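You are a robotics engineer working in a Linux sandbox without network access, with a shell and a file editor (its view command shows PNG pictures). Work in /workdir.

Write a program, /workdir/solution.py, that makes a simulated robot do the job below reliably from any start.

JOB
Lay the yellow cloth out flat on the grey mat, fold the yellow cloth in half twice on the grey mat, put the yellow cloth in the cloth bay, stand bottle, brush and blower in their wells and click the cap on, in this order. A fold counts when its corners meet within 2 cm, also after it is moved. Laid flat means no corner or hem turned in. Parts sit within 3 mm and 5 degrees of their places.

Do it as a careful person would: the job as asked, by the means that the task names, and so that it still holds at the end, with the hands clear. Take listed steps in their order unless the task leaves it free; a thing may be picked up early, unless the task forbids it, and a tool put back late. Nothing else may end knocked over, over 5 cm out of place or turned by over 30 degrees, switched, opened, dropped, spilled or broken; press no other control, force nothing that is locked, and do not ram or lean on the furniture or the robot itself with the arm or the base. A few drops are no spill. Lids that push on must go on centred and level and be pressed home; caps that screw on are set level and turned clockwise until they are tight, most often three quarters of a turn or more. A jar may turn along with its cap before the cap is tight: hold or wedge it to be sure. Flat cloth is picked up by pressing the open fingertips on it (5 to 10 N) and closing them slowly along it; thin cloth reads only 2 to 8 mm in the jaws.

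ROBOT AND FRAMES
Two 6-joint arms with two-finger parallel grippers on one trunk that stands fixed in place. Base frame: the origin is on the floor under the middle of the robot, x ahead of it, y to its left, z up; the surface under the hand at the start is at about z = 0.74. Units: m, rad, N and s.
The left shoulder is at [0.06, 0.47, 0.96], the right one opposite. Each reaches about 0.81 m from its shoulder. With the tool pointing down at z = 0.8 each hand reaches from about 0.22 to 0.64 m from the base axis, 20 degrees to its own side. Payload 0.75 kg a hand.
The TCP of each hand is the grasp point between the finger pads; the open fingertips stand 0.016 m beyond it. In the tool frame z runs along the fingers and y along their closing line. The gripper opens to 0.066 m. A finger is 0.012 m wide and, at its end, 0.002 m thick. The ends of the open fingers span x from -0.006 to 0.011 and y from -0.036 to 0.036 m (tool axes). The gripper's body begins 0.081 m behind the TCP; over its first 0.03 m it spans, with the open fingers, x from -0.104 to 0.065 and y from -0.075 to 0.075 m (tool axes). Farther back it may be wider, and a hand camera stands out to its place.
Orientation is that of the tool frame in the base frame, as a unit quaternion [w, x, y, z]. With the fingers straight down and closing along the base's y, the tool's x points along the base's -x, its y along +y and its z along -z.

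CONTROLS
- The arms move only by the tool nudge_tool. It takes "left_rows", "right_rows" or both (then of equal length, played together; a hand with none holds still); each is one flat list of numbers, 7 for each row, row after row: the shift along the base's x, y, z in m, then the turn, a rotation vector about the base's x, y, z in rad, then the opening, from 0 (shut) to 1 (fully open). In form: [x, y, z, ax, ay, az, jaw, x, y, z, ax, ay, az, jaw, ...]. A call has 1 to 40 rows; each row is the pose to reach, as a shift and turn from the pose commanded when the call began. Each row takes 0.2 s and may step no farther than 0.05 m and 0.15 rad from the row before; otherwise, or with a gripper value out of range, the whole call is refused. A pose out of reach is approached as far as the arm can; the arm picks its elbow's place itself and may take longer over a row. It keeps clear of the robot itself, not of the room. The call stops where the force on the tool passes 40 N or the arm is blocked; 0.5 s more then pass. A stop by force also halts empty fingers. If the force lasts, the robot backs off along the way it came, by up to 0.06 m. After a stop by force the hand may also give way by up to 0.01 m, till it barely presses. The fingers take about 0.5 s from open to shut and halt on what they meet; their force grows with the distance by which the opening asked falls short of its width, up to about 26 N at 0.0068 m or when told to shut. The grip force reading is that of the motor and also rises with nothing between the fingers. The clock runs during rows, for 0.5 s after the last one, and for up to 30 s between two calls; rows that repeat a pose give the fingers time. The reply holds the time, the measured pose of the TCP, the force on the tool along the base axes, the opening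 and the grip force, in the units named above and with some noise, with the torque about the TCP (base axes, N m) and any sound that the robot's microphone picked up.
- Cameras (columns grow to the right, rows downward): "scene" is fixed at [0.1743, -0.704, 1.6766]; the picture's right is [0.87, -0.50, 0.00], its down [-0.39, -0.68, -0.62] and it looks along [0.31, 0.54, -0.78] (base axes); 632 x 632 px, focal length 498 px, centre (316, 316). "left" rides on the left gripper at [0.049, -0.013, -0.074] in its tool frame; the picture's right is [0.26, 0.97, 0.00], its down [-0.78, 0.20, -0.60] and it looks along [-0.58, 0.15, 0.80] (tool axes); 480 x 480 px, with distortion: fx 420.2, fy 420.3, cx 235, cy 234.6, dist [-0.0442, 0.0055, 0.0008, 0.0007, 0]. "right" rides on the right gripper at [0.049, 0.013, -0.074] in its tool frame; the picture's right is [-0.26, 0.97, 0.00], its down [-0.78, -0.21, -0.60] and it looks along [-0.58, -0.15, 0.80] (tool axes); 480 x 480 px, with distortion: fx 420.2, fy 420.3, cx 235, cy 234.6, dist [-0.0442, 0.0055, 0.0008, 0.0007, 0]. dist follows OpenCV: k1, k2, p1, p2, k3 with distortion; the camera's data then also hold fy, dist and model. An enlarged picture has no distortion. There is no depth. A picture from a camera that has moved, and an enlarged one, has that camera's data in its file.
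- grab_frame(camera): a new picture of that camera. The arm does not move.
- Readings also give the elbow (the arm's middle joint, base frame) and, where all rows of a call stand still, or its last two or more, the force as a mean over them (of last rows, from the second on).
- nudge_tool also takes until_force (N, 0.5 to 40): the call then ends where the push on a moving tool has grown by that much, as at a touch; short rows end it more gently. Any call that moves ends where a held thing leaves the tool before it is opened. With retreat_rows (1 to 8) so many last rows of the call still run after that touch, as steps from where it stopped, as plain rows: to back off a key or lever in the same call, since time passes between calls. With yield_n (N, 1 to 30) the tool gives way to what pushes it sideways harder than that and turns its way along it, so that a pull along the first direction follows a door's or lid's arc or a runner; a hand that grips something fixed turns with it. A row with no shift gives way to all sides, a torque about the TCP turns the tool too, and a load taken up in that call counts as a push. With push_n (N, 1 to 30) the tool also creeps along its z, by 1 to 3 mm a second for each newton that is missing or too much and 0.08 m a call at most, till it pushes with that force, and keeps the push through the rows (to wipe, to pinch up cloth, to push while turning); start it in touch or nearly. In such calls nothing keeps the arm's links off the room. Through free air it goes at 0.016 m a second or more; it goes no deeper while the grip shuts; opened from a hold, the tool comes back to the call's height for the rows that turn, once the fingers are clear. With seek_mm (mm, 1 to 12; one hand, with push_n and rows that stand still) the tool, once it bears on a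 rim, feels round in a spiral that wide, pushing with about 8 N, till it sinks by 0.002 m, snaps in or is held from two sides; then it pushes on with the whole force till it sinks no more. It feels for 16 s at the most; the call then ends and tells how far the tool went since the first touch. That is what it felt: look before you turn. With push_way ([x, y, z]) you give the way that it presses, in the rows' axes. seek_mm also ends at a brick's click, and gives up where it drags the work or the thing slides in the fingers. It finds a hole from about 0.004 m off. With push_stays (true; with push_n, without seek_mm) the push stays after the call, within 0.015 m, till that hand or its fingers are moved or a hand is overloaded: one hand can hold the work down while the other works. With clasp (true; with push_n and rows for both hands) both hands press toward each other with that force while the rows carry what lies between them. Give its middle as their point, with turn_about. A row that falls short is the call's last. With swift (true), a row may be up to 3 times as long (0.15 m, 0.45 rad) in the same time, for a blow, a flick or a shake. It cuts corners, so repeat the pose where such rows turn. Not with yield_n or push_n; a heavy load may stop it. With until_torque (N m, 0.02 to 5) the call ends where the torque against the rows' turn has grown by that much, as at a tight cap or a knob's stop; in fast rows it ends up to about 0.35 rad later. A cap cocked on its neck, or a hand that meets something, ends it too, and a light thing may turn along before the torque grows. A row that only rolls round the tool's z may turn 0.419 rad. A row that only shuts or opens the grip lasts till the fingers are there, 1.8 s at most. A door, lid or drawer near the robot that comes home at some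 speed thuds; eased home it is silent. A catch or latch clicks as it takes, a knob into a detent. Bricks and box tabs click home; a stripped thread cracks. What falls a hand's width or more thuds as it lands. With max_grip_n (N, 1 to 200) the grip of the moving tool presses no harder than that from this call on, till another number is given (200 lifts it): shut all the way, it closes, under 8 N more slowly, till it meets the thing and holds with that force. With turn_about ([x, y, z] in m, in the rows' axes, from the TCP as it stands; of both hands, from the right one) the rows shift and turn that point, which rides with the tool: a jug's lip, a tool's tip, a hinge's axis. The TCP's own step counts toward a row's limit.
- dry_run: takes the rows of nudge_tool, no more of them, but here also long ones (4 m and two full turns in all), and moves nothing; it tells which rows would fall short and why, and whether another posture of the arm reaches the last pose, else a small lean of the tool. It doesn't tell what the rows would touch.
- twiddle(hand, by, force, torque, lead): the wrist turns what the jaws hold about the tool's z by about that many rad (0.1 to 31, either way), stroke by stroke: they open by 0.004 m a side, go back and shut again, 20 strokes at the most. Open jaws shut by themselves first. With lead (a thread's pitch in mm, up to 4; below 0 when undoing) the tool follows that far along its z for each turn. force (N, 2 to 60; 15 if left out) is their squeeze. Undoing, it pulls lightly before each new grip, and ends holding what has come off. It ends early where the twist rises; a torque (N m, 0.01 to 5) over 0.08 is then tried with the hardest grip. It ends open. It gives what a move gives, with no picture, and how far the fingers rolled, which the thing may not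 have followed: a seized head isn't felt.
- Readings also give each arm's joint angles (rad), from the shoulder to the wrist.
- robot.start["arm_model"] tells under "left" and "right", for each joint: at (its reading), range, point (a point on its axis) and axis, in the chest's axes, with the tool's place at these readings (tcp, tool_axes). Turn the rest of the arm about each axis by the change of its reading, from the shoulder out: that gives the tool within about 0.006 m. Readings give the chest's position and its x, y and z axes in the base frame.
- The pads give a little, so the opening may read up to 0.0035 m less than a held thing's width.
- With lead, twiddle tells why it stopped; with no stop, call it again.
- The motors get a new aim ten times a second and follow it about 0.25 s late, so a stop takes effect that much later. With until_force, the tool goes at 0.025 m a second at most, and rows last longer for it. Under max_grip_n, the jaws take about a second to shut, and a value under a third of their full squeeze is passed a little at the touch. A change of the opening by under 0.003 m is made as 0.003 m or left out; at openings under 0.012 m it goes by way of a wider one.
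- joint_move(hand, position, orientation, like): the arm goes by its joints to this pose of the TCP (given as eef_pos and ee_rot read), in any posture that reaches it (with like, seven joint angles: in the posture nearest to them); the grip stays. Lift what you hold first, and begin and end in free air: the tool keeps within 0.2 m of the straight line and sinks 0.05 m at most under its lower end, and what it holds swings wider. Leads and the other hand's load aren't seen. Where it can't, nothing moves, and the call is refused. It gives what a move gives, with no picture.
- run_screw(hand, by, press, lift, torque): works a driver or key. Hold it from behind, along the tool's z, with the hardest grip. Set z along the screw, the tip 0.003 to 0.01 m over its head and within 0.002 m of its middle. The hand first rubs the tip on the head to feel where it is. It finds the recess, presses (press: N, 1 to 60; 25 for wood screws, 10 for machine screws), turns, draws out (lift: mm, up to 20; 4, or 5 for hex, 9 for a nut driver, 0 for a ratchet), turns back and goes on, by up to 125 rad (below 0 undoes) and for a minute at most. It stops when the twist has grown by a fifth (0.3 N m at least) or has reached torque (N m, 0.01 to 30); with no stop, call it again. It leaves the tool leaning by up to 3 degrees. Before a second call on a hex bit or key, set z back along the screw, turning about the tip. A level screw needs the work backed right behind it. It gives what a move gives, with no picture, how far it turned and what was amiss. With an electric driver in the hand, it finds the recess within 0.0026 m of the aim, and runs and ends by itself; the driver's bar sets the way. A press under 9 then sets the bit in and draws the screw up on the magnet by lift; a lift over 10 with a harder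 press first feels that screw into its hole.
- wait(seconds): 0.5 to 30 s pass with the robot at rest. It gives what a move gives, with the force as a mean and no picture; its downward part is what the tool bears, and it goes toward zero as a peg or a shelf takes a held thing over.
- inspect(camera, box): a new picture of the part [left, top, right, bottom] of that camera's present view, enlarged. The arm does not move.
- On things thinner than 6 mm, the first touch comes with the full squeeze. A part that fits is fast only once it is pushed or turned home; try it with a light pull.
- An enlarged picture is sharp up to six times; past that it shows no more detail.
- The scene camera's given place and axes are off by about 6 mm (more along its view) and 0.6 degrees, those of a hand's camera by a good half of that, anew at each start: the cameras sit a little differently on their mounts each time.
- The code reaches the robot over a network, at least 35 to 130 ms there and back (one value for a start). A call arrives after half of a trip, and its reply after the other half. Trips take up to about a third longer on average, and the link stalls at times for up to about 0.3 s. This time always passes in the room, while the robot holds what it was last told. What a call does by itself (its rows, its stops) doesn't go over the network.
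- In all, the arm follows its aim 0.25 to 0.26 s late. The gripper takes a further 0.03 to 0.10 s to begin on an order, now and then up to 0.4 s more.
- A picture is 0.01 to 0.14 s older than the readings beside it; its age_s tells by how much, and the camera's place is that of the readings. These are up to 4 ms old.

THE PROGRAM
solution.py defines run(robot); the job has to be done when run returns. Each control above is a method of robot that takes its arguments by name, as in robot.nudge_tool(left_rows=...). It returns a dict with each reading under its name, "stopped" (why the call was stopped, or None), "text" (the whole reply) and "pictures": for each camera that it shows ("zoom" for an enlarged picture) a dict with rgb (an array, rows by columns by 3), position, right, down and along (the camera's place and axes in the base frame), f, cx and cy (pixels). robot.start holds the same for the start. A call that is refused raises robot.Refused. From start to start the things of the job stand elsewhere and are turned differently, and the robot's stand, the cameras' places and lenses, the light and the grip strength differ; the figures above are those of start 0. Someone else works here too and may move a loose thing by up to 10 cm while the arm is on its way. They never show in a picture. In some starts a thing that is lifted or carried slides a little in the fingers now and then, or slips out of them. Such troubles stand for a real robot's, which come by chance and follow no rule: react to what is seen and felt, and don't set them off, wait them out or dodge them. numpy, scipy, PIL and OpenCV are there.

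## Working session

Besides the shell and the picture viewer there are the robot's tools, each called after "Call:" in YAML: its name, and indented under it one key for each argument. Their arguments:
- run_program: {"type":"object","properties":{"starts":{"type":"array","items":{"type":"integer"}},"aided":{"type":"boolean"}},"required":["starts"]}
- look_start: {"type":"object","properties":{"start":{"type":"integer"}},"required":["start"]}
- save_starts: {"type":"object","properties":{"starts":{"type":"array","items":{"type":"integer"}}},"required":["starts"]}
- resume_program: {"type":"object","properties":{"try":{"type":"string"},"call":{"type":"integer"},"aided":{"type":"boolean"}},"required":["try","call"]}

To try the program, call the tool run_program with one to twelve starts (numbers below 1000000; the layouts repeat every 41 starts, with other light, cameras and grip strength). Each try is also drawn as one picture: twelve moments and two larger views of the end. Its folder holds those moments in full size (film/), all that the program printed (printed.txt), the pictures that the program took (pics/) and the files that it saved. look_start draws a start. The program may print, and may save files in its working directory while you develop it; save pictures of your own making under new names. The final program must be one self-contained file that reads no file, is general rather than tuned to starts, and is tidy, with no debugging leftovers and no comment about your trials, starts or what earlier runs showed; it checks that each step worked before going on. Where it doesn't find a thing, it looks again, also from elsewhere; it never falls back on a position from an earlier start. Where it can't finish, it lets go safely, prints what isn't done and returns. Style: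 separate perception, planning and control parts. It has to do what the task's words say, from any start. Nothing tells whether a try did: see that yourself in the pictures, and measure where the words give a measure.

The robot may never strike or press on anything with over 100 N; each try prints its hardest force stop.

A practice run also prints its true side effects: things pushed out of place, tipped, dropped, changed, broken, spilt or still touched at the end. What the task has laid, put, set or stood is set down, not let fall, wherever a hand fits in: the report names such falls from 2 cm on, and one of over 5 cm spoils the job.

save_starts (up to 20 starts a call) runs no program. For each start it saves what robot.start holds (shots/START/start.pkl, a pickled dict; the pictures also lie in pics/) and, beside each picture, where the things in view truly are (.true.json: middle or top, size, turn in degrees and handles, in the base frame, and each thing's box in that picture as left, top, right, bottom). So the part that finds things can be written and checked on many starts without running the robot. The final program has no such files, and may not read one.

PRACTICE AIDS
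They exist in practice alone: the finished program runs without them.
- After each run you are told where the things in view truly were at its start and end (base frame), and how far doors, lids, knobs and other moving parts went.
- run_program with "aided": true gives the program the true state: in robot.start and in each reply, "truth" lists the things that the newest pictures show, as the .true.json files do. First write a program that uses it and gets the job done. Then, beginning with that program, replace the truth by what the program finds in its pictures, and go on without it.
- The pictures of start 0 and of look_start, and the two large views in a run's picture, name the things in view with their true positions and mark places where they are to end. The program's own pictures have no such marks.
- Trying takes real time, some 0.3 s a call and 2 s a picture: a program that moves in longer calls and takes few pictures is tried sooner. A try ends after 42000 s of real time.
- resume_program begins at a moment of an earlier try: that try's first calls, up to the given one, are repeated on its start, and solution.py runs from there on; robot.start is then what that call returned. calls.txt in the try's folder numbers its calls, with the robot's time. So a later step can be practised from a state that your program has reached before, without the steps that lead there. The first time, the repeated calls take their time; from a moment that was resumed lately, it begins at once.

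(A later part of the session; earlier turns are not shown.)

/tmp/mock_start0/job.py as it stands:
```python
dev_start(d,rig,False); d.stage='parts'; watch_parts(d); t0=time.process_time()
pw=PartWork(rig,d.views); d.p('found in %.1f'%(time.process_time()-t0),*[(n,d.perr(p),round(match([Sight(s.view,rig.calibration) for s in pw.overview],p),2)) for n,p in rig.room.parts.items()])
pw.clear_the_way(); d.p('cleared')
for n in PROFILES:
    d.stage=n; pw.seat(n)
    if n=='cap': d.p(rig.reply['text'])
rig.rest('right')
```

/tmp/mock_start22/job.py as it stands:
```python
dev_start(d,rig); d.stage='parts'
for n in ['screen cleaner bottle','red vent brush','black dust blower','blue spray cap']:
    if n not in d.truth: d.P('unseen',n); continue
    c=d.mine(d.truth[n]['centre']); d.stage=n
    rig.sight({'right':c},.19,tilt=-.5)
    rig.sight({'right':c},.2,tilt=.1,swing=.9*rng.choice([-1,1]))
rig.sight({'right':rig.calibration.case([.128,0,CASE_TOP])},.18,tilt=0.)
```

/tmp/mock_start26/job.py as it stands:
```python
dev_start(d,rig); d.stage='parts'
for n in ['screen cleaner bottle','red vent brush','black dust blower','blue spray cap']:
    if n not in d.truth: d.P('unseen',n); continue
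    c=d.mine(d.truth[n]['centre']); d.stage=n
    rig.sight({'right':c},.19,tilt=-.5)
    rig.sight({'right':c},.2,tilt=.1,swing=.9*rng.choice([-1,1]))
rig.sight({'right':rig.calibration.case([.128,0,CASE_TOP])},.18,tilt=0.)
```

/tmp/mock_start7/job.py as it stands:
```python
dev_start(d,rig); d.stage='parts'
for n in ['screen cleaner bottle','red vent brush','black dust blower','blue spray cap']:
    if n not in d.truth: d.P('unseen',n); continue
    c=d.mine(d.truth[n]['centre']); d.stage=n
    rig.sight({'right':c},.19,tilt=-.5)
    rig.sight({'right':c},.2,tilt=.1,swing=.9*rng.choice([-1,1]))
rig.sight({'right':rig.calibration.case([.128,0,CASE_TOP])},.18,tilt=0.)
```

```bash
cd /workdir; cat src/l_plan_cloth.py
```

```text
# ======================================================================================================
# Planning: holding and laying the cloth
# ======================================================================================================
LEANS = np.array([LEVEL] + [size * heading(k * np.pi / 6) for size in np.arange(0.08, 1.15, 0.08) for k in range(12)])


class Hold:
    """Where the fingertips are, the bearing that the hand faces, and the level vector that its fingers lean to."""

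    def __init__(self, tip, facing, lean=LEVEL):
        self.tip, self.facing, self.lean = np.asarray(tip, float), facing, lean
        turn = rot_exp(np.cross(lean, UP)) @ tool_turn(facing)
        self.pose = Pose(self.tip - turn @ TIP, turn)

    @staticmethod
    def of(hand, pose):
        level = at_height(pose.r[:, 2], 0)
        lean = unit(level) * np.arctan2(norm(level), -pose.r[2, 2])
        home = bearing(pose.p - SHOULDER[hand])
        facing = bearing(-rot_exp(np.cross(UP, lean)) @ pose.r[:, 0])
        return Hold(pose(TIP), home + wrap(facing - home), lean)

    def at(self, tip, lean=None):
        return Hold(tip, self.facing, self.lean if lean is None else lean)

    def towards(self, other, t):
        return Hold(*(a + t * (b - a) for a, b in zip((self.tip, self.facing, self.lean), (other.tip, other.facing, other.lean))))


def plan_pinch(room, hand, point, facing, slop=0.0, turn=0.0, joints=None, both_ways=True):
    """A hold with both fingertips level at the point, and its cost; None if there is none.

    The hand faces `facing` or its opposite within `slop`, and must be able to turn by `turn` afterwards."""
    home, options = bearing(point - SHOULDER[hand]), []
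    for flip in (0, np.pi) if both_ways else (0,):
        for off in 0.15 * np.arange(-int(slop / 0.15), int(slop / 0.15) + 1):
            roll = wrap(facing + flip + off - home)
            twist = 0.12 * (abs(roll) + abs(roll + turn)) + 2 * max(0, abs(roll) - 2.2, abs(roll + turn) - 2.2)
            options += [(2 * abs(off) + abs(tilt) + twist, home + roll, tilt) for tilt in np.arange(-0.6, 0.85, 0.1)]
    for cost, facing, tilt in sorted(options):
        hold = Hold(point, facing, tilt * heading(facing))
        if all(room.admits(hand, pose, 0.045, 0.008, joints) is not None for pose in (hold.pose, hover_over(hold))):
            return hold, cost
    return None


def hover_over(hold):
    return hold.pose.shifted(-0.05 * hold.pose.r[:, 2])


def plan_tip_pinch(room, hand, tip, turn=0.0, joints=None):
    """Pinch a tip from its two sides: a ridge that runs out to a corner does not curl it."""
    return plan_pinch(room, hand, tip.point - tip.depth * tip.out, bearing(tip.out), 0.95, turn, joints)


def plan_fold_pinches(room, points, turn, flips=(0, np.pi)):
    """Holds at two points that close across the line between them, leaned apart as far as the arms need."""
    inward = {hand: SIDE[hand] * unit(points["left"] - points["right"]) for hand in HANDS}
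    options = {hand: [] for hand in HANDS}
    for hand, point in points.items():
        home = bearing(point - SHOULDER[hand])
        for roll in (wrap(bearing(inward[hand]) + flip - home) for flip in flips):
            twist = 0.12 * (abs(roll) + abs(roll + turn)) + 2 * max(0, abs(roll) - 2.4, abs(roll + turn) - 2.2)
            for lean in np.arange(-0.2, 0.95, 0.1):
                hold = Hold(point, home + roll, lean * inward[hand])
                ends = [room.admits(hand, pose, 0.04, 0.008) for pose in (hold.pose, hover_over(hold))]
                if all(q is not None for q in ends):
                    options[hand].append((twist + (2 if hand == "left" else 1) * (abs(lean) + lean ** 2), hold, ends[0]))
    for left, right in sorted(product(*options.values()), key=lambda pair: pair[0][0] + pair[1][0]):
        if room.arms_apart({"left": left[2], "right": right[2]}) >= ARM_GAP + 0.015:
            return {"left": left[1], "right": right[1]}
    raise Failed("the cloth is out of reach")


def clear_hold(room, hand, hold, last=LEVEL, joints=None):
    """The hold, leaned no more than reach and clearance need; with the added lean and the joint readings."""
    for extra in LEANS[np.argsort(norm(LEANS) + 0.5 * norm(LEANS - last))]:
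        leaned = hold.at(hold.tip, hold.lean + extra)
        q = room.admits(hand, leaned.pose, 0.022, 0.008, joints)
        if q is not None:
            return leaned, extra, q
    raise Failed(f"the {hand} hand cannot hold the cloth there")


def blend(first, last, t):
    """Holds on the way between two stages; two hands swing round their middle."""
    holds = {hand: first[hand].towards(hold, t) for hand, hold in last.items()}
    if len(holds) == 1:
        return holds
    a, b, now = (at_height(stage["left"].tip - stage["right"].tip, 0) for stage in (first, last, holds))
    line = heading(bearing(a) + t * wrap(bearing(b) - bearing(a))) * ((1 - t) * norm(a) + t * norm(b))
    return {hand: hold.at(hold.tip - SIDE[hand] * (line - now) / 2) for hand, hold in holds.items()}


def plan_carry(room, joints, stages):
    """Poses that take the hands from their joint readings through stages of holds."""
    last = {hand: Hold.of(hand, room.calibration.arm[hand].tool(joints[hand])) for hand in stages[0]}
    poses, extras = {hand: [] for hand in last}, {hand: LEVEL for hand in last}
    for stage in stages:
        steps = 1 + int(max(max(norm(hold.tip - last[hand].tip) / 0.04, abs(hold.facing - last[hand].facing) / 0.25)
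                            for hand, hold in stage.items()))
        for t in np.arange(1, steps + 1) / steps:
            holds = blend(last, stage, t)
            middle = np.mean([hold.tip for hold in holds.values()], 0)
            for apart in np.arange(0, 0.9, 0.12):
                found = {hand: clear_hold(room, hand, hold.at(hold.tip, hold.lean + apart * unit(at_height(middle - hold.tip, 0))),
                                          extras[hand], joints if len(holds) == 1 else None) for hand, hold in holds.items()}
                if len(holds) == 1 or room.arms_apart({hand: found[hand][2] for hand in HANDS}) >= ARM_GAP:
                    break
            for hand, (hold, extras[hand], _) in found.items():
                poses[hand].append(hold.pose)
        last = stage
    return poses


def lay_stages(ends, way, length, travel, trail, fullness=1.6):
    """Stages that lay cloth, hanging `length` below the fingertips, along `way` and keep it taut meanwhile.

    Towards the end the fingers lean back at the cloth by `trail`."""
    angles = np.linspace(0, np.pi / 2, 9)
    curve = [(0.0, 1 + 0.03 / length)] + [(0.06 + 0.94 * np.sin(a) ** (2 / fullness), abs(np.cos(a)) ** (2 / fullness)) for a in angles]
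    return [{hand: end.at(end.tip - travel * (1 - along) * way + high * length * UP, end.lean - trail * max(0, 1 - high) * way)
             for hand, end in ends.items()} for along, high in curve]


def can_hold(room, holds):
    try:
        return all(clear_hold(room, hand, hold) for hand, hold in holds.items())
    except Failed:
        return False


def edge_turn(tips):
    """The turn that brings the edge between the hands' tips across the robot."""
    return wrap(np.pi / 2 - bearing(tips["left"].point - tips["right"].point))


def freshness(tip, worn, turned=False):
    """Corners that were just held are pleated, or folded if the cloth was turned over, and better left to hang."""
    return 1.0 if all(norm(tip.point - point) > 0.06 for point in worn) else 0.3 if turned else 0.75 if tip.square else 0.45


def edge_candidates(outline, worn, turned):
    """Pairs of tips, each with how likely they end one edge of the cloth and are good to hold."""
    pairs = []
    for a, b in permutations(outline.tips, 2):
        edge, span = outline.between(a, b), norm(b.point - a.point)
        if (0.23 if outline.area < 0.45 * CLOTH_SIDE ** 2 else 0.17) < span < 0.345 and len(edge) * outline.CELL < 1.5 * span:
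            bulge = np.abs((edge - a.point) @ np.cross(unit(b.point - a.point), UP)).max()
            ends = np.prod([tip.score * (1 + 0.3 * tip.square) * freshness(tip, worn, turned) for tip in (a, b)])
            pairs.append((ends * np.clip((span - 0.05) / 0.24, 0, 1) * np.exp(-(bulge / 0.055) ** 2), a, b))
    return [pair for pair in pairs if pair[0] > 0.07]


def first_corner(room, outline, worn):
    """The hand and the tip to draw a heap out by. Of an untouched heap, the tip that sticks out most at its near side."""
    options = []
    for tip, hand in product(outline.tips, HANDS):
        plan = plan_tip_pinch(room, hand, tip)
        if plan and worn:
            options.append((tip.score * freshness(tip, worn) * np.exp(-0.3 * plan[1]) * (1.3 if hand == "right" else 1), hand, tip))
        elif plan:
            sticks_out = (tip.point - outline.centre) @ heading(2.8)
            options.append((np.sqrt(tip.score) * np.exp(sticks_out / 0.04) * (1.3 if hand == "left" else 1), hand, tip))
    if not options:
        raise Failed("no corner of the cloth is in reach")
    return max(options, key=lambda option: option[0])[1:]


def second_corner(room, outline, held, joints, hung):
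    """The tip for the left hand, while the right holds cloth that trails from it; or None.

    The end of the near hem is preferred. Once the cloth has hung, its farthest point is a corner for certain."""
    held, options = at_height(held, TABLE), []
    farthest = outline.tip_near(outline.points[norm(outline.points - held).argmax()])
    for tip in outline.tips + [farthest] if hung else [outline.tip_towards(heading(2.65))]:
        apart = norm(tip.point - held)
        plan = apart > 0.13 and plan_tip_pinch(room, "left", tip, 0.0, joints)
        if plan:
            worth = np.sqrt(tip.score) * np.exp(-(max(0, apart - 0.27) / 0.06) ** 2) * np.interp((tip.point - held)[0], [0.04, 0.12], [1, 0.35])
            options.append(((max(worth, 0.55) if tip is farthest or not hung else worth) * np.exp(-0.3 * plan[1]), tip))
    return max((option for option in options if option[0] > 0.03), key=lambda option: option[0], default=(0, None))[1]


def apex_candidates(outline, ends):
    """With two opposite corners lying at `ends`: each of them with the point that lies farthest off their line."""
    offsets = (outline.points - ends[0]) @ np.cross(unit(ends[1] - ends[0]), UP)
    ends = [outline.tip_near(end) for end in ends]
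    apexes = [outline.tip_near(outline.points[k]) for k in (offsets.argmin(), offsets.argmax()) if abs(offsets[k]) > 0.06]
    return [(abs(offsets[apex.index]) * (0.5 + apex.score) * (0.5 + end.score), apex, end)
            for apex in apexes for end in ends if 0.15 < norm(apex.point - end.point) < 0.345]


def leads_ahead(left, right, centre):
    """Whether the edge between two points is the cloth's far one, once it is turned across the robot."""
    return np.cross(left - right, centre - right)[2] > 0


def choose_pair(room, candidates, centre):
    """The best of the pairs of tips that the hands can take, by hand; or None. A near edge gives the longer lays."""
    best = (0.0, None)
    for quality, a, b in sorted(candidates, key=lambda pair: -pair[0]):
        for tips in ({"left": a, "right": b}, {"left": b, "right": a}):
            turn = edge_turn(tips)
            worth = quality * (0.62 if leads_ahead(tips["left"].point, tips["right"].point, centre) else 1)
            if abs(turn) < 2.0 and worth > best[0]:
                plans = [plan_tip_pinch(room, hand, tip, turn) for hand, tip in tips.items()]
                if None not in plans and room.arms_apart({hand: room.calibration.arm[hand].joints(plan[0].pose)
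                                                          for hand, plan in zip(tips, plans)}) > ARM_GAP:
                    value = worth * np.exp(-0.12 * (abs(turn) + plans[0][1] + plans[1][1]))
                    best = max(best, (value, tips), key=lambda option: option[0])
    return best[1]


def side_candidates(outline, square, worn, turned):
    """The ends of each side of a cloth that lies about square, with how good they are to hold."""
    tips = [outline.tip_near(outline.points[norm(outline.points - corner).argmin()]) for corner in square.corners]
    worth = [np.exp(-norm(tip.point - corner) / 0.03 - min(lack, 0.025) / 0.03) * freshness(tip, worn, turned)
             for tip, corner, lack in zip(tips, square.corners, square.lack[::16])]
    return [(worth[k - 1] * worth[k], tips[k - 1], tips[k]) for k in range(4)]


def plan_stroke(room, hand, start, end, leaning=LEVEL):
    """Holds for the shut fingertips at both ends of a stroke, leaned about as asked; or None."""
    home = bearing(start - SHOULDER[hand])
    facing = home + wrap(bearing(end - start) + np.pi / 2 - home, np.pi)
    for lean in leaning + LEANS[norm(LEANS + leaning) < 0.9]:
        first, last = Hold(start, facing, lean), Hold(end, facing, lean)
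        if all(room.admits(hand, pose, 0.0, 0.005) is not None for hold in (last, first) for pose in (hold.pose, hover_over(hold))):
            return first, last
    return None


def plan_pin(room, hand, points, leaning):
    """A hold for the shut fingertips to keep the cloth down with, at the first of the points in reach; or None."""
    strokes = (plan_stroke(room, hand, point, point + 1e-4 * LEFTWARD, leaning) for point in points)
    return next((stroke[0] for stroke in strokes if stroke), None)


def stroke_start(outline, square, corner):
    """Where a fingertip has a firm hold on the cloth beside a corner."""
    return outline.points[norm(outline.points - square.corners[corner]).argmin()] - 0.028 * square.outward(16 * corner)


def plan_drag(room, outline, square, middle):
    """Strokes beside the two leading corners that draw the cloth ahead or back, until it lies squared up at `middle`."""
    mat, way, strokes = room.calibration.mat, np.sign((middle - square.pose.p)[0]), {}
    for hand, corner in zip(HANDS, (2, 1) if way > 0 else (3, 0)):
        start = stroke_start(outline, square, corner)
        end = middle + mat.r @ ([way * CLOTH_SIDE / 2, -SIDE[hand] * (CLOTH_SIDE / 2 + 0.001), 0] + square.pose.r.T @ (start - square.corners[corner]))
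        options = (plan_stroke(room, hand, start - inset * AHEAD, end - inset * AHEAD) for inset in way * np.arange(0, 0.06, 0.006))
        strokes[hand] = next((stroke for stroke in options if stroke), None)
    if None in strokes.values():
        raise Failed("the cloth's corners are out of reach")
    return strokes


def plan_sweep(room, square, place):
    """A hand and its holds, open along the diagonal, from behind a corner that is turned in to its tip; or None."""
    corner, out = square.rim[place], square.outward(place)
    length = np.clip(2 * square.lack[place] + 0.016, 0.052, 0.1)
    for hand, inset in product(HANDS if corner[1] > square.pose.p[1] else HANDS[::-1], (0.03, 0.036)):
        plan = plan_pinch(room, hand, corner - inset * out, bearing(out) + np.pi / 2, 0.3)
        if plan:
            first = plan[0].at(plan[0].tip - length * out)
            if all(room.admits(hand, pose, 0.035, 0.008) is not None for pose in (first.pose, hover_over(first))):
                return hand, first, plan[0]
    return None


def plan_unskew(room, outline, square, skew):
    """Strokes that draw two opposite corners apart, so far as to take this much skew out of the cloth."""
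    length, strokes = CLOTH_SIDE * abs(skew) / np.sqrt(8), {}
    for hand, corner in zip(HANDS, (3, 1) if skew > 0 else (2, 0)):
        start, out = stroke_start(outline, square, corner), square.outward(16 * corner)
        options = (plan_stroke(room, hand, start - inset * AHEAD, start + length * out - inset * AHEAD) for inset in np.arange(0, 0.08, 0.008))
        strokes[hand] = next((stroke for stroke in options if stroke), None)
    if None in strokes.values():
        raise Failed("the cloth's corners are out of reach")
    return strokes


class Clamp:
    """A hand that comes from the side, for a grip on the cloth's two faces.

    The fingers lean by `lean` to the bearing `azimuth`; with `roll` at a quarter turn, one is over the other."""

    def __init__(self, tip, azimuth, lean, roll):
        self.tip, self.azimuth, self.lean, self.roll = tip, azimuth, lean, roll
        self.pose = Hold(tip, azimuth + roll, lean * heading(azimuth)).pose

    @staticmethod
    def of(hand, pose):
        hold = Hold.of(hand, pose)
        return Clamp(hold.tip, bearing(hold.lean), norm(hold.lean), wrap(hold.facing - bearing(hold.lean)))


class Scoop:
    """The way of a clamp's lower fingertip in under an edge, near the end of a strip that runs along `way`."""

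    def __init__(self, edge, inward, way, opening, depth, lean=0.8, slant=0.15):
        self.edge, self.inward, self.way, self.opening, self.depth = edge, inward, way, opening, depth
        self.lean, self.slant, self.along = lean, slant, np.cos(slant) * inward - np.sin(slant) * way

    def pose(self, depth, height):
        """With the lower fingertip so far inside the edge, and so high over the table."""
        upper = np.cos(self.lean) * self.along + np.sin(self.lean) * UP
        tip = at_height(self.edge + depth * self.inward, TABLE + height) + (self.opening / 2 + 0.002) * upper
        return Clamp(tip, bearing(self.along), self.lean, np.sign(np.cross(self.inward, self.way)[2]) * np.pi / 2).pose

    @property
    def hover(self):
        return self.pose(-0.025, 0.035)


def plan_scoop(room, hand, *place):
    """The scoop with the first lean and slant that the arm can make."""
    for slant, lean in product((0.15, 0.0, 0.3, -0.15, -0.3), (0.8, 0.7)):
        scoop = Scoop(*place, lean, slant)
        if all(room.admits(hand, pose, scoop.opening, 0.0) is not None
               for pose in (scoop.pose(-0.016, 0.003), scoop.pose(scoop.depth, 0.003), scoop.hover)):
            return scoop
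    raise Failed("the cloth's edge is out of reach")


def plan_lean_over(room, hand, tip, scoop):
    """The pose of a clamp like that of a scoop, with its fingertips at a point; leaned as far as the arm can."""
    for lean, slant in product((0.8, 0.7, 0.6), (0.0, 0.15, -0.15, 0.3, -0.3)):
        pose = Clamp(tip, bearing(np.cos(slant) * scoop.inward - np.sin(slant) * scoop.way), lean,
                     np.sign(np.cross(scoop.inward, scoop.way)[2]) * np.pi / 2).pose
        if room.admits(hand, pose, 0.004, 0.0) is not None:
            return pose
    raise Failed("the cloth's edge is out of reach")


def flip_poses(first, last, count=16):
    """Poses on a high arc from one clamp to another, rolling over on the way."""
    poses = []
    for t in np.arange(1, count + 1) / count:
        cosine, sine = np.cos(np.pi * t), abs(np.sin(np.pi * t))
        along, high = 0.5 - 0.5 * np.sign(cosine) * abs(cosine) ** 1.54, sine ** 1.54
        rolled = 0.5 + 0.5 * np.sign(2 * t - 1) * abs(2 * t - 1) ** 1.3
        poses.append(Clamp(first.tip + along * (last.tip - first.tip) + (0.5 * high * norm(last.tip - first.tip) + 0.006 * sine) * UP,
                           first.azimuth + along * wrap(last.azimuth - first.azimuth),
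                           first.lean + t * (last.lean - first.lean) + 0.3 * high, first.roll + rolled * (last.roll - first.roll)).pose)
    return poses


def plan_flip(room, hand, q, tip, scoop):
    """Poses that take a clamp from the joint readings q to `tip` and turn it over, as fully as the arm can; or None."""
    arm = room.calibration.arm[hand]
    first = Clamp.of(hand, arm.tool(q))
    options = product(np.arange(-0.1, 0.75, 0.1), (0.75, 0.85, 0.95, 1.05), np.arange(0, 0.75, 0.1))
    for slant, lean, short in sorted(options, key=lambda how: abs(how[0] - scoop.slant) + 0.5 * abs(how[1] - 0.85) + 0.8 * how[2]):
        last = Clamp(tip, bearing(np.cos(slant) * scoop.inward + np.sin(slant) * scoop.way), lean,
                     first.roll + np.sign(first.roll) * (np.pi - short))
        end = arm.joints(last.pose)
        if end is None or abs(end[5]) > 2.85 or arm.joints(last.pose.shifted(0.015 * unit(at_height(tip - SHOULDER[hand], 0)))) is None:
            continue
        if room.clearance(hand, end, 0.02) > 0.003:
            poses = flip_poses(first, last)
            path = straight_path(arm, q, poses)
            if path is not None and min(room.clearance(hand, step, 0.003) for step in path[::2]) > 0:
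                return poses
    return None


def plan_flips(room, joints, scoops, goal):
    """Poses that turn both clamps over, the left one to a goal; and how far the strip must first be drawn back for that."""
    arms, way, across = room.calibration.arm, scoops["right"].way, scoops["right"].inward
    tools = {hand: arms[hand].tool(joints[hand]) for hand in HANDS}
    line = tools["right"](TIP) - tools["left"](TIP)
    tips = {"left": at_height(goal, TABLE + 0.014),
            "right": at_height(goal + (line @ across + 0.002) * across - (line @ way) * way, TABLE + 0.022)}
    for back in np.arange(0, 0.04, 0.012):
        starts = {hand: arms[hand].joints(tools[hand].shifted(-back * way), joints[hand]) for hand in HANDS}
        flips = {hand: q is not None and plan_flip(room, hand, q, tips[hand] - back * way, scoops[hand]) for hand, q in starts.items()}
        if all(flips.values()):
            return back, flips
    raise Failed("the strip's far end is out of reach")


def plan_edge_pinch(room, hand, edge, inward, opening):
    """A hold with one fingertip on the table before a thick edge, and the other on top of the cloth."""
    home = bearing(edge - SHOULDER[hand])
    facing = home + wrap(bearing(inward) + np.pi / 2 - home, np.pi)
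    for tilt in sorted(np.arange(-0.5, 0.7, 0.1), key=abs):
        hold = Hold(edge + (opening / 2 - 0.008) * inward + 0.003 * UP, facing, (0.02 + 0.006 / opening) * inward + tilt * heading(facing))
        if all(room.admits(hand, pose, opening, 0.005) is not None for pose in (hold.pose.shifted(0.03 * inward), hover_over(hold), hold.pose)):
            return hold
    raise Failed("the cloth's edge is out of reach")


def room_ahead(room, ys, gap):
    """How far ahead cloth may come at these places across the robot, with a gap to the leaflet."""
    normal, foot = room.leaflet.r[:, 0], room.leaflet.p
    return min(foot[0] - (gap + (y - foot[1]) * normal[1]) / normal[0] for y in ys)


def cloth_place(room, way):
    """The farthest (way 1) or nearest (-1) place for the flat cloth's middle: on the mat, and where both hands reach."""
    mat = room.calibration.mat
    y = mat.p[1] + np.clip(0.3 * (-0.055 - mat.p[1]), -0.022, 0.022)
    reached = SHOULDER["left"][0] + np.sqrt(0.69 ** 2 - (SHOULDER["left"][1] - y - CLOTH_SIDE / 2 + 0.02) ** 2) + 0.03
    far = min(mat.p[0] + 0.03, max(mat.p[0] - 0.022, reached - CLOTH_SIDE / 2),
              room_ahead(room, y + CLOTH_SIDE / 2 * np.array([1, -1]), 0.018) - CLOTH_SIDE / 2)
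    return np.array([max(far, mat.p[0] - 0.029) if way > 0 else mat.p[0] - 0.034, y, TABLE])


def near_place(room):
    """The place for the flat cloth's middle at which the hands reach all of its corners."""
    return np.array([max(room.calibration.mat.p[0] - 0.062, 0.392), -0.005, TABLE])


def lay_places(room, way, last):
    """Where the middle between the hands may end a lay along `way`, with the length of their way there; the best first.

    Only a lay that may be the `last` needs to end on the mat."""
    mat = room.calibration.mat
    if way[0] < 0:
        y, x = cloth_place(room, -1)[1] if last else -0.02, max(mat.p[0] - 0.185, 0.258)
        return [(np.array([x, y, 0]), min(0.34, room_ahead(room, (y - 0.15, y + 0.15), 0.01) - x))]
    y = np.clip(-0.04, mat.p[1] - 0.03, mat.p[1] + 0.045)
    return [(np.array([x, y, 0]), x - 0.262) for x in min(0.605, room_ahead(room, (y - 0.15, y + 0.15), 0.04)) - np.arange(0, 0.08, 0.015)]


def draw_goal(room, square, way, length):
    """Where to draw the cloth to; for a draw of this length back towards the robot it may leave the mat."""
    goal = cloth_place(room, way)
    if way < 0:
        goal[0] = max(min(goal[0], square.pose.p[0] - length), goal[0] - 0.028, 0.392)
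    return goal


def strip_place(room):
    """Where the middle of the first fold is to lie, for the strip to be on the mat and both its ends in reach."""
    mat = room.calibration.mat
    y = min(-0.125, mat.p[1] + 0.048)
    x = min(0.44, room_ahead(room, (y, y + CLOTH_SIDE / 2), 0.035) - CLOTH_SIDE / 2)
    return np.array([max(x, mat.p[0] - 0.04, 0.405), y, TABLE])


def plan_shake(room, sheet, corner):
    """A hold for the right hand on top of folded cloth, as near to one of its corners as it can come."""
    inward = unit(sheet.centre - sheet.corners[corner])
    for inset in np.arange(0.035, 0.16, 0.01):
        point = sheet.corners[corner] + inset * inward
        in_bay = np.abs(room.case.inv()(point)[:2]).max() < BAY_HALF
        plan = plan_pinch(room, "right", at_height(point, (BAY_FLOOR if in_bay else TABLE) + 0.002), bearing(inward), 1.6)
        if plan:
            return plan[0]
    raise Failed("the cloth is out of reach")


def stow_stages(room, hold):
    """Stages that draw the folded cloth, closed corner first, over the case's wall and turn it square in the bay.

    Its closed edges meet the wall at a slant and ride up on it, and its open edges trail."""
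    case = room.case
    start, passed = case.inv()(hold.tip), (max(room.leaflet.p[1] - LEAFLET_HALF, case.p[1] + BAY_HALF), hold.tip[1] + 0.1)
    far = np.clip(room_ahead(room, passed, 0.125) - case.p[0], 0.02, 0.055)
    way = [(0.45 * start[0] + 0.55 * far, 0.7 * start[1] + 0.042, -0.015, 1.3, 0.8), (far, 0.37 * start[1] + 0.088, -0.005, 1.7, 0.8),
           (far, 0.14, 0.012, 1.6, 0.75), (0.5 * far + 0.025, 0.06, 0.012, 1.5, 0.7), (0.012, 0.001, 0.008, 1.0, 0.6), (-0.051, -0.052, -0.012, 0.8, 0.4)]
    yaw, roll = bearing(case.r[:, 0]), hold.facing - bearing(hold.lean)
    return [{"right": Hold(case([x, y, CASE_TOP + z]), yaw + azimuth + roll, lean * heading(yaw + azimuth))} for x, y, z, azimuth, lean in way]
```

```bash
cd /workdir; cat src/a_head.py src/m_control.py
```

```text
"""Pack the screen cleaning kit: spread and fold the cloth, stow it, stand the parts, click the cap on.

The file has five parts: the known shapes, kinematics, perception, planning, and control with the job itself.
All poses are true poses in a frame whose table top is z = TABLE; the arms' readings are mapped into it by a
calibration that the program makes from its own pictures.
"""
from copy import copy
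from itertools import islice, permutations, product, tee

import cv2
import numpy as np
from scipy import ndimage
from scipy.optimize import least_squares
from scipy.spatial.transform import Rotation

HANDS = ("left", "right")
UP = np.array([0.0, 0.0, 1.0])

# ======================================================================================================
# Known shapes (m)
# ======================================================================================================
TABLE = 0.74
BOARD_TOP = 0.748
BAY_FLOOR = 0.752
CASE_TOP = 0.776
MAT_HALF = 0.2
CLOTH_SIDE = 0.315
STRIP_WIDTH = 0.153  # of the cloth folded once
LEAFLET_HALF, LEAFLET_LEAN, LEAFLET_TOP = 0.21, 0.35, TABLE + 0.27
PLATFORM_FRONT, PLATFORM_TOP = 0.21, 0.835  # the robot's own platform
# In the case's frame the origin is the middle of the cloth bay and x points to the wells.
BOARD_BOX = (-0.176, 0.164, -0.13, 0.13)
CASE_BOX = (-0.102, 0.160, -0.103, 0.103)
BAY_HALF = 0.099
BLOCK_BOX = (0.099, 0.157, -0.1, 0.1)
WELLS = {"bottle": (0.128, 0.062, 0.0168), "brush": (0.128, 0.004, 0.0103), "blower": (0.128, -0.058, 0.0208)}
# The parts are solids of revolution. Rings from the foot up: height, radius, and the colour from there to the next ring.
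PROFILES = {
    "bottle": [(0, 0.0148, "white"), (0.0015, 0.016, "white"), (0.03, 0.016, "teal"), (0.0665, 0.016, "white"),
               (0.073, 0.016, "white"), (0.0792, 0.0128, "white"), (0.0793, 0.0092, "white"), (0.0913, 0.0092, "white"),
               (0.0914, 0.006, "white"), (0.098, 0.006, "white"), (0.1025, 0.003, None)],
    "brush": [(0, 0.0084, "red"), (0.0012, 0.0095, "red"), (0.0474, 0.0095, "steel"), (0.0576, 0.0089, "bristle"),
              (0.0785, 0.0118, "bristle"), (0.084, 0.008, None)],
    "blower": [(0, 0.018, "black"), (0.0025, 0.02, "black"), (0.044, 0.02, "black"), (0.056, 0.017, "black"),
               (0.066, 0.0067, "orange"), (0.076, 0.0043, "orange"), (0.1, 0.002, None)],
    "cap": [(0, 0.012, "teal"), (0.028, 0.012, None)]}
CAP_SEAT = 0.0792  # the height of the cap's rim on the bottle

JAW_SPAN = 0.066
TIP = np.array([0.004, 0.0, 0.016])  # middle of the fingertips in the tool frame
# Outline of the open +y finger as its camera sees it: inner edge, tip, outer edge.
FINGER = np.array([[-0.0211, 0.0379, -0.0455], [-0.0002, 0.0323, 0.0143], [0.0094, 0.0323, 0.0143],
                   [0.0094, 0.0347, 0.0143], [0.0186, 0.0533, -0.0305]])


class Failed(Exception):
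    """A step could not be done."""
# ======================================================================================================
# Control: moving the arms and taking pictures
# ======================================================================================================
class Rig:
    """The robot. It follows paths of joint readings, with each joint's aim led by its sag and friction."""
    ROW_TIME, ROW_SHIFT, ROW_TURN, CALL_ROWS = 0.2, 0.048, 0.145, 40
    LEAD = 0.9  # the share of a joint's friction by which its aim leads it

    def __init__(self, robot):
        self.robot = robot
        self.calibration = self.room = None
        self.slack = {hand: np.zeros(6) for hand in HANDS}  # where each aim lies within its joint's friction, -1 to 1
        self.load = {hand: None for hand in HANDS}
        self.sounds = []
        self.read(robot.start)
        self.jaw = {hand: float(np.clip(self.opening[hand] / JAW_SPAN, 0, 1)) for hand in HANDS}

    def read(self, reply):
        self.reply, self.clock = reply, reply["clock"]
        self.listen(reply)
        self.joints = {hand: read_joints(hand, reply) for hand in HANDS}
        if "commanded pose is now the measured one" in (reply.get("stopped") or ""):
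            self.slack = {hand: -np.divide(*servo_lead(hand, self.joints[hand])) / self.LEAD for hand in HANDS}
        self.opening = {hand: reply[hand + "_opening"] for hand in HANDS}
        self.force = {hand: np.array(reply.get(hand + "_mean force", reply[hand + "_wrist_force"])) for hand in HANDS}

    def listen(self, reply):
        if reply.get("heard"):
            self.sounds.append(str(reply["heard"]))

    def arm(self, hand):
        return self.calibration.arm[hand] if self.calibration else ArmModel(hand, np.zeros(18))

    def tool(self, hand):
        return self.arm(hand).tool(self.joints[hand])

    def tip(self, hand):
        return self.tool(hand)(TIP)

    def view(self, camera, picture):
        view = View(camera, picture, self.joints, self.opening)
        if self.calibration:
            view.pose = self.calibration.camera_pose(view)
        return view

    def look(self, camera, box=None):
        if box is None:
            reply = self.robot.grab_frame(camera=camera)
        else:
            reply = self.robot.inspect(camera=camera, box=[int(round(edge)) for edge in box])
        self.listen(reply)
        return self.view(camera, next(iter(reply["pictures"].values())))

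    def magnify(self, view, point):
        """An enlarged picture of a point that the camera's last picture shows."""
        middle = np.clip(view.project(point), 40, view.size - 41)
        return self.look(view.camera, [*(middle - 40), *(middle + 40)])

    def wait(self, seconds):
        self.read(self.robot.wait(seconds=seconds))

    def bend(self, hand):
        """Take an arm out of its fully stretched posture, in which the tool cannot be steered: raise it, then let the forearm down."""
        for step in ([0, -0.45, 0, 0, 0, 0], [0, 0.06, 0.6, 0, -0.25, 0]):
            q = self.joints[hand] + step
            pose, angles = forward(hand, q), q * [SIDE[hand], 1, 1, SIDE[hand], 1, SIDE[hand]]
            self.read(self.robot.joint_move(hand=hand, position=pose.p.tolist(), like=np.insert(angles, 2, 0).tolist(),
                                            orientation=np.roll(Rotation.from_matrix(pose.r).as_quat(), 1).tolist()))

    def aim(self, hand, q):
        sag, friction = servo_lead(hand, q)
        return q + sag + self.LEAD * friction * self.slack[hand]

    def timed(self, paths, speed):
        """The paths at one point a row, eased in and out."""
        costs = []
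        for hand, path in paths.items():
            poses = [forward(hand, q) for q in path]
            gaps = np.array([a.gap(b) for a, b in zip(poses, poses[1:])])
            costs += [gaps[:, 0] / speed, gaps[:, 1] / min(0.65, 8 * speed), np.abs(np.diff(path, axis=0)).max(1) / 0.9]
        clock = np.r_[0, np.cumsum(np.max(costs, 0) / self.ROW_TIME + 1e-6)]
        ramp = 2.5 if speed > 0.06 else 1.0
        for count in range(1, 2000):
            pace = np.minimum(1, np.minimum(np.arange(count) + 1, count - np.arange(count)) / ramp)
            if pace.sum() >= clock[-1]:
                break
        places = np.interp(np.cumsum(pace) / pace.sum() * clock[-1], clock, np.arange(len(clock)))
        return {hand: resample(path, places) for hand, path in paths.items()}

    def play(self, tracks, jaws=None, **options):
        """Send the hands through joint readings, one a row. `jaws`: an opening for each row, by hand."""
        count = len(next(iter(tracks.values())))
        aims = {}
        for hand, track in tracks.items():
            last = self.joints[hand]
            aims[hand] = [np.r_[self.aim(hand, last), self.jaw[hand]]]
            for q, jaw in zip(track, (jaws or {}).get(hand, [self.jaw[hand]] * count)):
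                self.slack[hand] = np.clip(self.slack[hand] + (q - last) / 0.0012, -1, 1)
                aims[hand].append(np.r_[self.aim(hand, q), jaw])
                last = q
        places = [0.0]
        for k in range(count):
            gaps = np.array([forward(hand, rows[k]).gap(forward(hand, rows[k + 1])) for hand, rows in aims.items()])
            pieces = int((gaps / [self.ROW_SHIFT, self.ROW_TURN]).max()) + 1
            places += list(k + np.arange(1, pieces + 1) / pieces)
        aims = {hand: resample(rows, places) for hand, rows in aims.items()}
        for first in range(0, len(places) - 1, self.CALL_ROWS):
            rows = {}
            for hand, part in aims.items():
                origin = forward(hand, part[first])
                rows[hand] = [(pose.p - origin.p, rot_log(pose.r @ origin.r.T), row[6])
                              for row in part[first + 1:first + 1 + self.CALL_ROWS] for pose in [forward(hand, row)]]
            if self.send(rows, **options):
                break
        return self.reply["stopped"]

    def send(self, rows, **options):
        """One call with rows of (shift, turn, opening) by hand. Gives why it was stopped, or None."""
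        flat = {hand + "_rows": [float(v) for shift, turn, jaw in part for v in (*shift, *turn, np.clip(jaw, 0, 1))]
                for hand, part in rows.items()}
        self.read(self.robot.nudge_tool(**flat, **options))
        for hand, part in rows.items():
            self.jaw[hand] = float(part[-1][2])
        return self.reply["stopped"]

    def follow(self, paths, speed=0.2, hold=0, jaws=None, **options):
        """Follow paths together; `jaws` are openings taken up on the way."""
        tracks = {hand: np.vstack([track] + [track[-1]] * hold) for hand, track in self.timed(stretch_paths(paths), speed).items()}
        rows = {hand: [jaw] * len(tracks[hand]) for hand, jaw in (jaws or {}).items()}
        return self.play(tracks, rows, **options)

    def glide(self, poses, speed=0.15, **options):
        """Move along straight lines. `poses`: for each hand a list of the same length."""
        last, counts = {hand: self.tool(hand) for hand in poses}, []
        for stage in zip(*poses.values()):
            counts.append(max(steps_between(last[hand], pose) for hand, pose in zip(poses, stage)))
            last = dict(zip(poses, stage))
        paths = {hand: straight_path(self.arm(hand), self.joints[hand], way, counts) for hand, way in poses.items()}
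        if any(path is None for path in paths.values()):
            raise Failed("a pose is out of reach")
        return self.follow(paths, speed, **options)

    def shift(self, shifts, speed, jaws=None):
        """Shift each hand by the first of its shifts that it can reach; failing that, as far as the arm gets."""
        poses = {hand: next(([pose] for by in options for pose in [self.tool(hand).shifted(by)]
                             if straight_path(self.arm(hand), self.joints[hand], [pose]) is not None), None)
                 for hand, options in shifts.items()}
        try:
            if None not in poses.values():
                return self.glide(poses, speed, jaws=jaws)
        except Failed:
            pass
        return self.send({hand: [(t * options[0], LEVEL, (jaws or self.jaw)[hand]) for t in np.linspace(0.2, 1, 5)]
                          for hand, options in shifts.items()})

    def withdraw(self, hands, by=0.055):
        """Draw the hands back along their fingers, and towards their shoulders if reach demands it."""
        self.shift({hand: [by * (share * unit(at_height(SHOULDER[hand] - tool.p, 0)) - tool.r[:, 2]) for share in np.arange(0, 1.6, 0.2)]
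                    for hand in hands for tool in [self.tool(hand)]}, 0.08)

    def route(self, goals):
        """Stages of paths to the goals: both hands at once if they pass each other, else one after the other."""
        choices = [tee(free_paths(self.room, hand, self.joints[hand], goal, self.opening[hand], self.load[hand]), 1)[0]
                   for hand, goal in goals.items()]
        least = min(0.02, self.room.arms_apart(self.joints) - 0.003, self.room.arms_apart({**self.joints, **goals}) - 0.003)
        for count in (1, None):
            for paths in product(*(islice(copy(choice), count) for choice in choices)):
                paths = dict(zip(goals, paths))
                for groups in ([list(goals)], [[hand] for hand in goals], [[hand] for hand in reversed(goals)]):
                    joints, stages, gap = dict(self.joints), [], np.inf
                    for group in groups:
                        stages.append(stretch_paths({hand: paths[hand] for hand in group}))
                        for step in zip(*stages[-1].values()):
                            joints.update(zip(group, step))
                            gap = min(gap, self.room.arms_apart(joints))
                    if gap >= least:
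                        return stages
        return None

    def travel(self, goals, speed=0.22, jaws=None, **options):
        """Go to joint readings by a free way, if need be by way of the resting poses."""
        if not goals:
            return
        stages = self.route(goals)
        for hand in goals:
            detour = None if stages else self.route({hand: resting_joints(self.room, hand)})
            if detour:
                self.follow(detour[0], speed)
                stages = self.route(goals)
        if not stages:
            raise Failed("the arms have no free way")
        for stage in stages:
            if self.follow(stage, speed, jaws={hand: jaw for hand, jaw in (jaws or {}).items() if hand in stage}, **options):
                raise Failed("an arm was stopped on its way: " + self.reply["stopped"])

    def settle(self, poses, within=0.001, tries=4):
        """Correct the hands' poses in free air until they are there."""
        for _ in range(tries):
            goals = {hand: self.arm(hand).joints(pose, self.joints[hand]) for hand, pose in poses.items()
                     if np.dot(self.tool(hand).gap(pose), [1, 0.06]) > within}
            goals = {hand: np.array([q, q]) for hand, q in goals.items() if q is not None}
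            if not goals:
                break
            self.play(goals)

    def grip(self, jaws, rows=1, **options):
        """Bring the jaws to these openings, evenly over so many rows, with the arms still."""
        return self.send({hand: [(np.zeros(3), np.zeros(3), value) for value in np.linspace(self.jaw[hand], jaw, rows + 1)[1:]]
                          for hand, jaw in jaws.items()}, **options)

    def sight(self, targets, distance, **how):
        """Pictures of a target from each named hand."""
        goals = {}
        for hand, target in targets.items():
            others = {**self.joints, **goals} if goals or len(targets) == 1 else None
            goal = plan_view(self.room, hand, target, distance, others, load=self.load[hand], **how)
            if goal is not None:
                goals[hand] = goal
        return self.look_from(goals)

    def look_from(self, goals):
        """Take the hands to these joint readings, and a picture from each."""
        self.travel(goals, hold=1, jaws={hand: 1.0 for hand in goals if self.load[hand] is None})
        return [self.learn(hand) for hand in goals]

    def learn(self, hand):
        """A picture from a hand. As long as the case is untouched, it also improves the calibration."""
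        view = self.look(hand)
        if self.room.pushed_case is None:
            self.calibration.add(view)
        return view

    def rest(self, *hands):
        self.travel({hand: resting_joints(self.room, hand) for hand in hands})
```

```bash
cd /workdir; cat dev/jobs.py; cat dev/runner.py
```

```text
class TimeUp(BaseException): pass
def setup():
    global w
    robot.rig=rig; watch_parts(d)
    w=d.work=ClothWork(rig); watch_cloth(d)
    w.lax=True; w.v={}
    def after(q,r,a): d.p('   true corners',[tuple(r3(np.array(corner_truth(q,p)))) for p in (0,16,32,48)])
    d.wrap(Square,'faults',after)
    def ears(w,r,q):
        d.events.append(dict(kind='ears',n=d.n,rim=q.rim,lack=q.lack,C=d.cloth()[0],angles=w.angles))
        d.p('   ears',r,[' '.join('%s%s'%(c[0],'-' if a is None else round(np.degrees(a))) for p,c,a in w.angles if p==k) for k in (0,16,32,48)])
    d.wrap(ClothWork,'blunt_corners',ears)
    def spread0(w,*a): d.stage='spread'; d.t_spread=d.clock
    d.wrap(ClothWork,'spread',lambda w,o,*a:d.P('FLAT after %d'%(d.clock-d.t_spread),d.cloth()[1],*true_shape(d.cloth()[0]),d.n),spread0)
    def f1(w,o): d.stage='f1'; d.C0=d.cloth()[0]
    def f1b(w,r,o): K=d.cloth()[0]; o=np.argsort(K[:,0]); d.far,d.near=[p[np.argsort(d.C0[p,0])] for p in (o[2:],o[:2])]
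    d.wrap(ClothWork,'fold_first',f1b,f1)
    def f2(w,o): d.stage='f2'; d.sh=sh=Sheet(o); d.K0=d.cloth()[0]; d.R=np.array([sh.ahead,sh.across,UP]).T
    d.wrap(ClothWork,'fold_second',None,f2)
    def show(what):
        K=d.cloth()[0]; m=K[d.far].mean(0)*[1,1,0]+[0,0,TABLE]; d.p(what,'far',r3((K[d.far]-m)@d.R),'near',r3((K[d.near]-m)@d.R),'near-tip',r3((K[d.near]-rig.tip('left'))@d.R),[rig.opening[h] for h in HANDS])
    plain=lib.far_corner
    def far(view,guess,*a):
        c=plain(view,guess,*a); K=d.cloth()[0]; d.p('meet: miss',None if c is None else r3(((c-guess)@d.R)[:2]),'true',r3(((K[d.far].mean(0)-guess)@d.R)[:2]),'near-far',r3((K[d.near].mean(0)-K[d.far].mean(0))@d.R),'z',r3(rig.tip('left')[2]-TABLE)); return c
    lib.far_corner=far
    def down(w,*a): rig.look('left'); show('down')
    d.wrap(ClothWork,'let_out',lambda w,r,*a:(rig.look('left'),show('out')),down)
    def clamped(w,r,strip):
        rig.look('left'); K=d.cloth()[0]; d.p('clamped: depth',r3(r.depth),'moved',r3((K-d.K0)[d.near]@d.R),'near-tip',r3((K[d.near]-rig.tip('left'))@d.R),rig.opening['left'])
    d.wrap(ClothWork,'clamp_corner',clamped)
    def check(job,o,deep,allowed,what):
        if job.stage==3: return
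        sh=Sheet(o); K=d.cloth()[0]; R=np.array([sh.ahead,sh.across,UP]).T; info=('sheet',r3(sh.sides),r3(sh.ragged),'excess',r3(sh.excess(deep,STRIP_WIDTH)),d.n)
        d.events.append(dict(kind='fold',stage=job.stage,n=d.n,points=o.points,known=o.known,C=K,far=d.far,near=d.near))
        if job.stage==1: d.P('F1 far/near',*[r3((K[p[1]]-K[p[0]])@R) for p in (d.far,d.near)],*info)
        else:
            d.P('F2 max',max(misses(K)),'near-far',r3((K[d.near].mean(0)-K[d.far].mean(0))@R),*info); d.zoom(o.centre,.13)
            for v in w.views: rig.magnify(v,sh.corners[2])
    d.wrap(Job,'check_fold',None,check)
    strict=Job.check_fold
    d.force=None
    def forced(job,o,deep,allowed,what):
        ok=strict(job,o,deep,allowed,what)
        if not ok: d.P('REJECTED',what)
        if job.stage==d.force or not ok:
            ok and d.P('FORCED',what); d.force=None; d.stage='shake'; return False
        return ok
    Job.check_fold=forced
    shake=ClothWork.shake_out
    ClothWork.shake_out=lambda w,o,c:shake(w,o,c,(.35,.6)[seed%2])
    def st(w,o): d.stage='st'; d.K0=d.cloth()[0]
    d.wrap(ClothWork,'stow',None,st)
    d.wrap(ClothWork,'clamp_square',lambda w,r,sq:(rig.look('right'),d.p('clamped square',rig.opening['right'],'moved',r3((d.cloth()[0]-d.K0)[np.r_[d.far,d.near]]))))
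    def layers(what):
        d.zoom(at_height(rig.tip('right')+.09*LEFTWARD,.76),.17)
        inv=rig.room.case.inv(); K=inv(d.cloth()[0])[np.r_[d.far,d.near]]; K=K[[0,1,3,2]] if False else K; T=inv(rig.tip('right')); r=unit(at_height(K[0]-T,0)); R=np.array([r,np.cross(UP,r),UP]).T
        d.p('LAYERS',what,'tip',r3(T-TABLE*UP),'diag %.2f'%bearing(r),r3(norm((K[0]-T)[:2])),'z',r3(K[0,2]-TABLE),r3((K[1:]-K[0])@R),max(misses(K)))
    d.wrap(ClothWork,'stow',lambda w,r,o:layers('released'))
    def bay(w,o,hands=HANDS,distance=.46,z=0):
        if z>BAY_FLOOR:
            K=d.cloth()[0]; P=rig.room.case.inv()(o.points[o.known])[:,:2]; d.P('BAY max',max(misses(K)),r3(rig.room.case.inv()(K).mean(0)),'outline',r3(P.min(0)),r3(P.max(0)),'excess',r3(Sheet(o).excess(.155,.153)),d.n)
    d.wrap(ClothWork,'outline',bay)
    d.wrap(ClothWork,'put_down',None,lambda w:d.p('FAILED',d.stage,sys.exc_info()[1],sys.exc_info()[2] and [x.name for x in traceback.extract_tb(sys.exc_info()[2])[1:] if 'devrun' not in x.filename][-4:]))
    def seat(pw,n): d.stage='parts'
    d.wrap(PartWork,'seat',None,seat)
def corner_truth(q,place):
    C=d.cloth()[0]; c=C[norm(C-q.rim[place]).argmin()]; return c[2]-TABLE,norm((c-q.rim[place])[:2])
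def begin(limit):
    global pw,job
    def watch(rig,*a,**k):
        if d.clock>limit: raise TimeUp
    d.wrap(Rig,'send',None,watch)
    dev_start(d,rig,False); setup(); job=Job(robot); job.rig=rig
    job.parts=pw=PartWork(rig,d.views); job.cloth=w
def full():
    try:
        try:
            os.environ.get('MOCK') or pw.clear_the_way(); d.p('cleared')
            job.pack_cloth()
            rig.sight({'right':rig.room.case([.13,0,.78])},.3); d.zoom(rig.room.case([0,0,.75]),.14)
            for n in PROFILES: pw.seat(n)
            d.P('DONE',job.doubts)
        except Failed as e: d.P('STOPPED',e)
        job.stand_clear()
    except TimeUp: d.P('TIME UP',d.stage)
def resume(run):
    """from the twice folded cloth of an earlier try"""
    global o,sq,case,R
    dev_resume(d,rig,run); setup(); D=load_dev(run); e=[e for e in D['events'] if e['kind']=='fold' and e['stage']==2][0]
    d.far,d.near=e['far'],e['near']; o=Outline.__new__(Outline); o.points,o.known,o.centre=e['points'],e['known'],e['points'].mean(0); sq=Sheet(o)
    rig.room.pushed_case=case=rig.room.case; d.stage='stow'; d.K0=d.cloth()[0]
def resume_spread(run):
    dev_resume(d,rig,run); setup(); d.stage='spread'; w.middle=at_height(d.cloth()[0].mean(0),TABLE)
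def see():
    global o,q
    o=w.outline(); q=Square(o); f=q.faults(.008); c=w.blunt_corners(q)
    d.P('lack',r3(q.lack[::16]),'z,T',[tuple(r3(np.array(corner_truth(q,p)))) for p in (0,16,32,48)],'curls',c,d.cloth()[1],'skew %.1f'%np.degrees(q.skew)); return f
def stack(what,zoom=None,cams=()):
    if zoom is not None: d.zoom(zoom,.17)
    for c in cams: rig.look(c)
    K=rig.room.case.inv()(d.cloth()[0])[np.r_[d.far,d.near]]-[0,0,TABLE]; d.P(what,max(misses(K)),r3(K),'tip',r3(rig.room.case.inv()(rig.tip('right'))-[0,0,TABLE]),rig.opening['right'],d.cloth()[1])
def result():
    o=w.outline(['right'],.3,BAY_FLOOR+.004); stack('END',case([0,0,TABLE]))
def watch_seek(off=0.):
    plain=lib.seat_of; d.off=np.zeros(3)
    def shifted(room,name): s=plain(room,name); o=d.off; d.off=np.zeros(3); return Part(name,s.pose.shifted(o))
    lib.seat_of=shifted
    def sink0(w,n,p): d.off=off*heading(rng.uniform(0,6.3))*rng.uniform(.7,1.3); d.p('SINK',n,r3(d.off)); d.sunk=n
    d.wrap(PartWork,'sink',None,sink0)
    def rel(): return (np.round(((rig.tool('right')@pw.held).p-plain(rig.room,d.sunk).pose.p)*1e4)/10).tolist()
    def g0(rig,*a,**k):
        if 'seek_mm' in k: d.t0s=d.clock; d.at=rel()
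    def g1(rig,r,*a,**k):
        if 'seek_mm' in k: d.P('SEEK',d.sunk,d.at,'->',rel(),'%.0fs'%(d.clock-d.t0s)); d.p([l for l in rig.reply['text'].split('\n') if not l.startswith(('left_','right_','clock','chest'))])
    d.wrap(Rig,'grip',g1,g0)
def parts_only():
    try:
        try:
            for n in PROFILES: pw.seat(n)
            d.P('DONE')
        except Failed as e: d.P('STOPPED',e)
        job.stand_clear()
    except TimeUp: d.P('TIME UP',d.stage)
import sys; sys.path.insert(0,'/workdir/dev')
from devrun import *
def run(robot):
    seed=seed_of(); name=None
    for f in sorted(glob.glob(f'/workdir/queue/{seed}_*.py')):
        try: os.rename(f,f+'.taken'); name=f; break
        except OSError: pass
    code=open(name+'.taken').read() if name else open('/workdir/queue/all.py').read()
    open('job.py','w').write(code); print(name,time.strftime('%X'))
    d=Log(robot); rig=Rig(robot); G=dict(globals(),d=d,rig=rig,robot=robot,seed=seed,rng=np.random.default_rng(seed))
    try: exec(compile(open('/workdir/dev/jobs.py').read(),'jobs.py','exec'),G); exec(compile(code,'job.py','exec'),G)
    except Exception as e:
        d.P('ERR',[(f.filename.split("/")[-1],f.lineno) for f in traceback.extract_tb(sys.exc_info()[2])[1:] if 'devrun' not in f.filename],repr(e))
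    finally: d.save()
```

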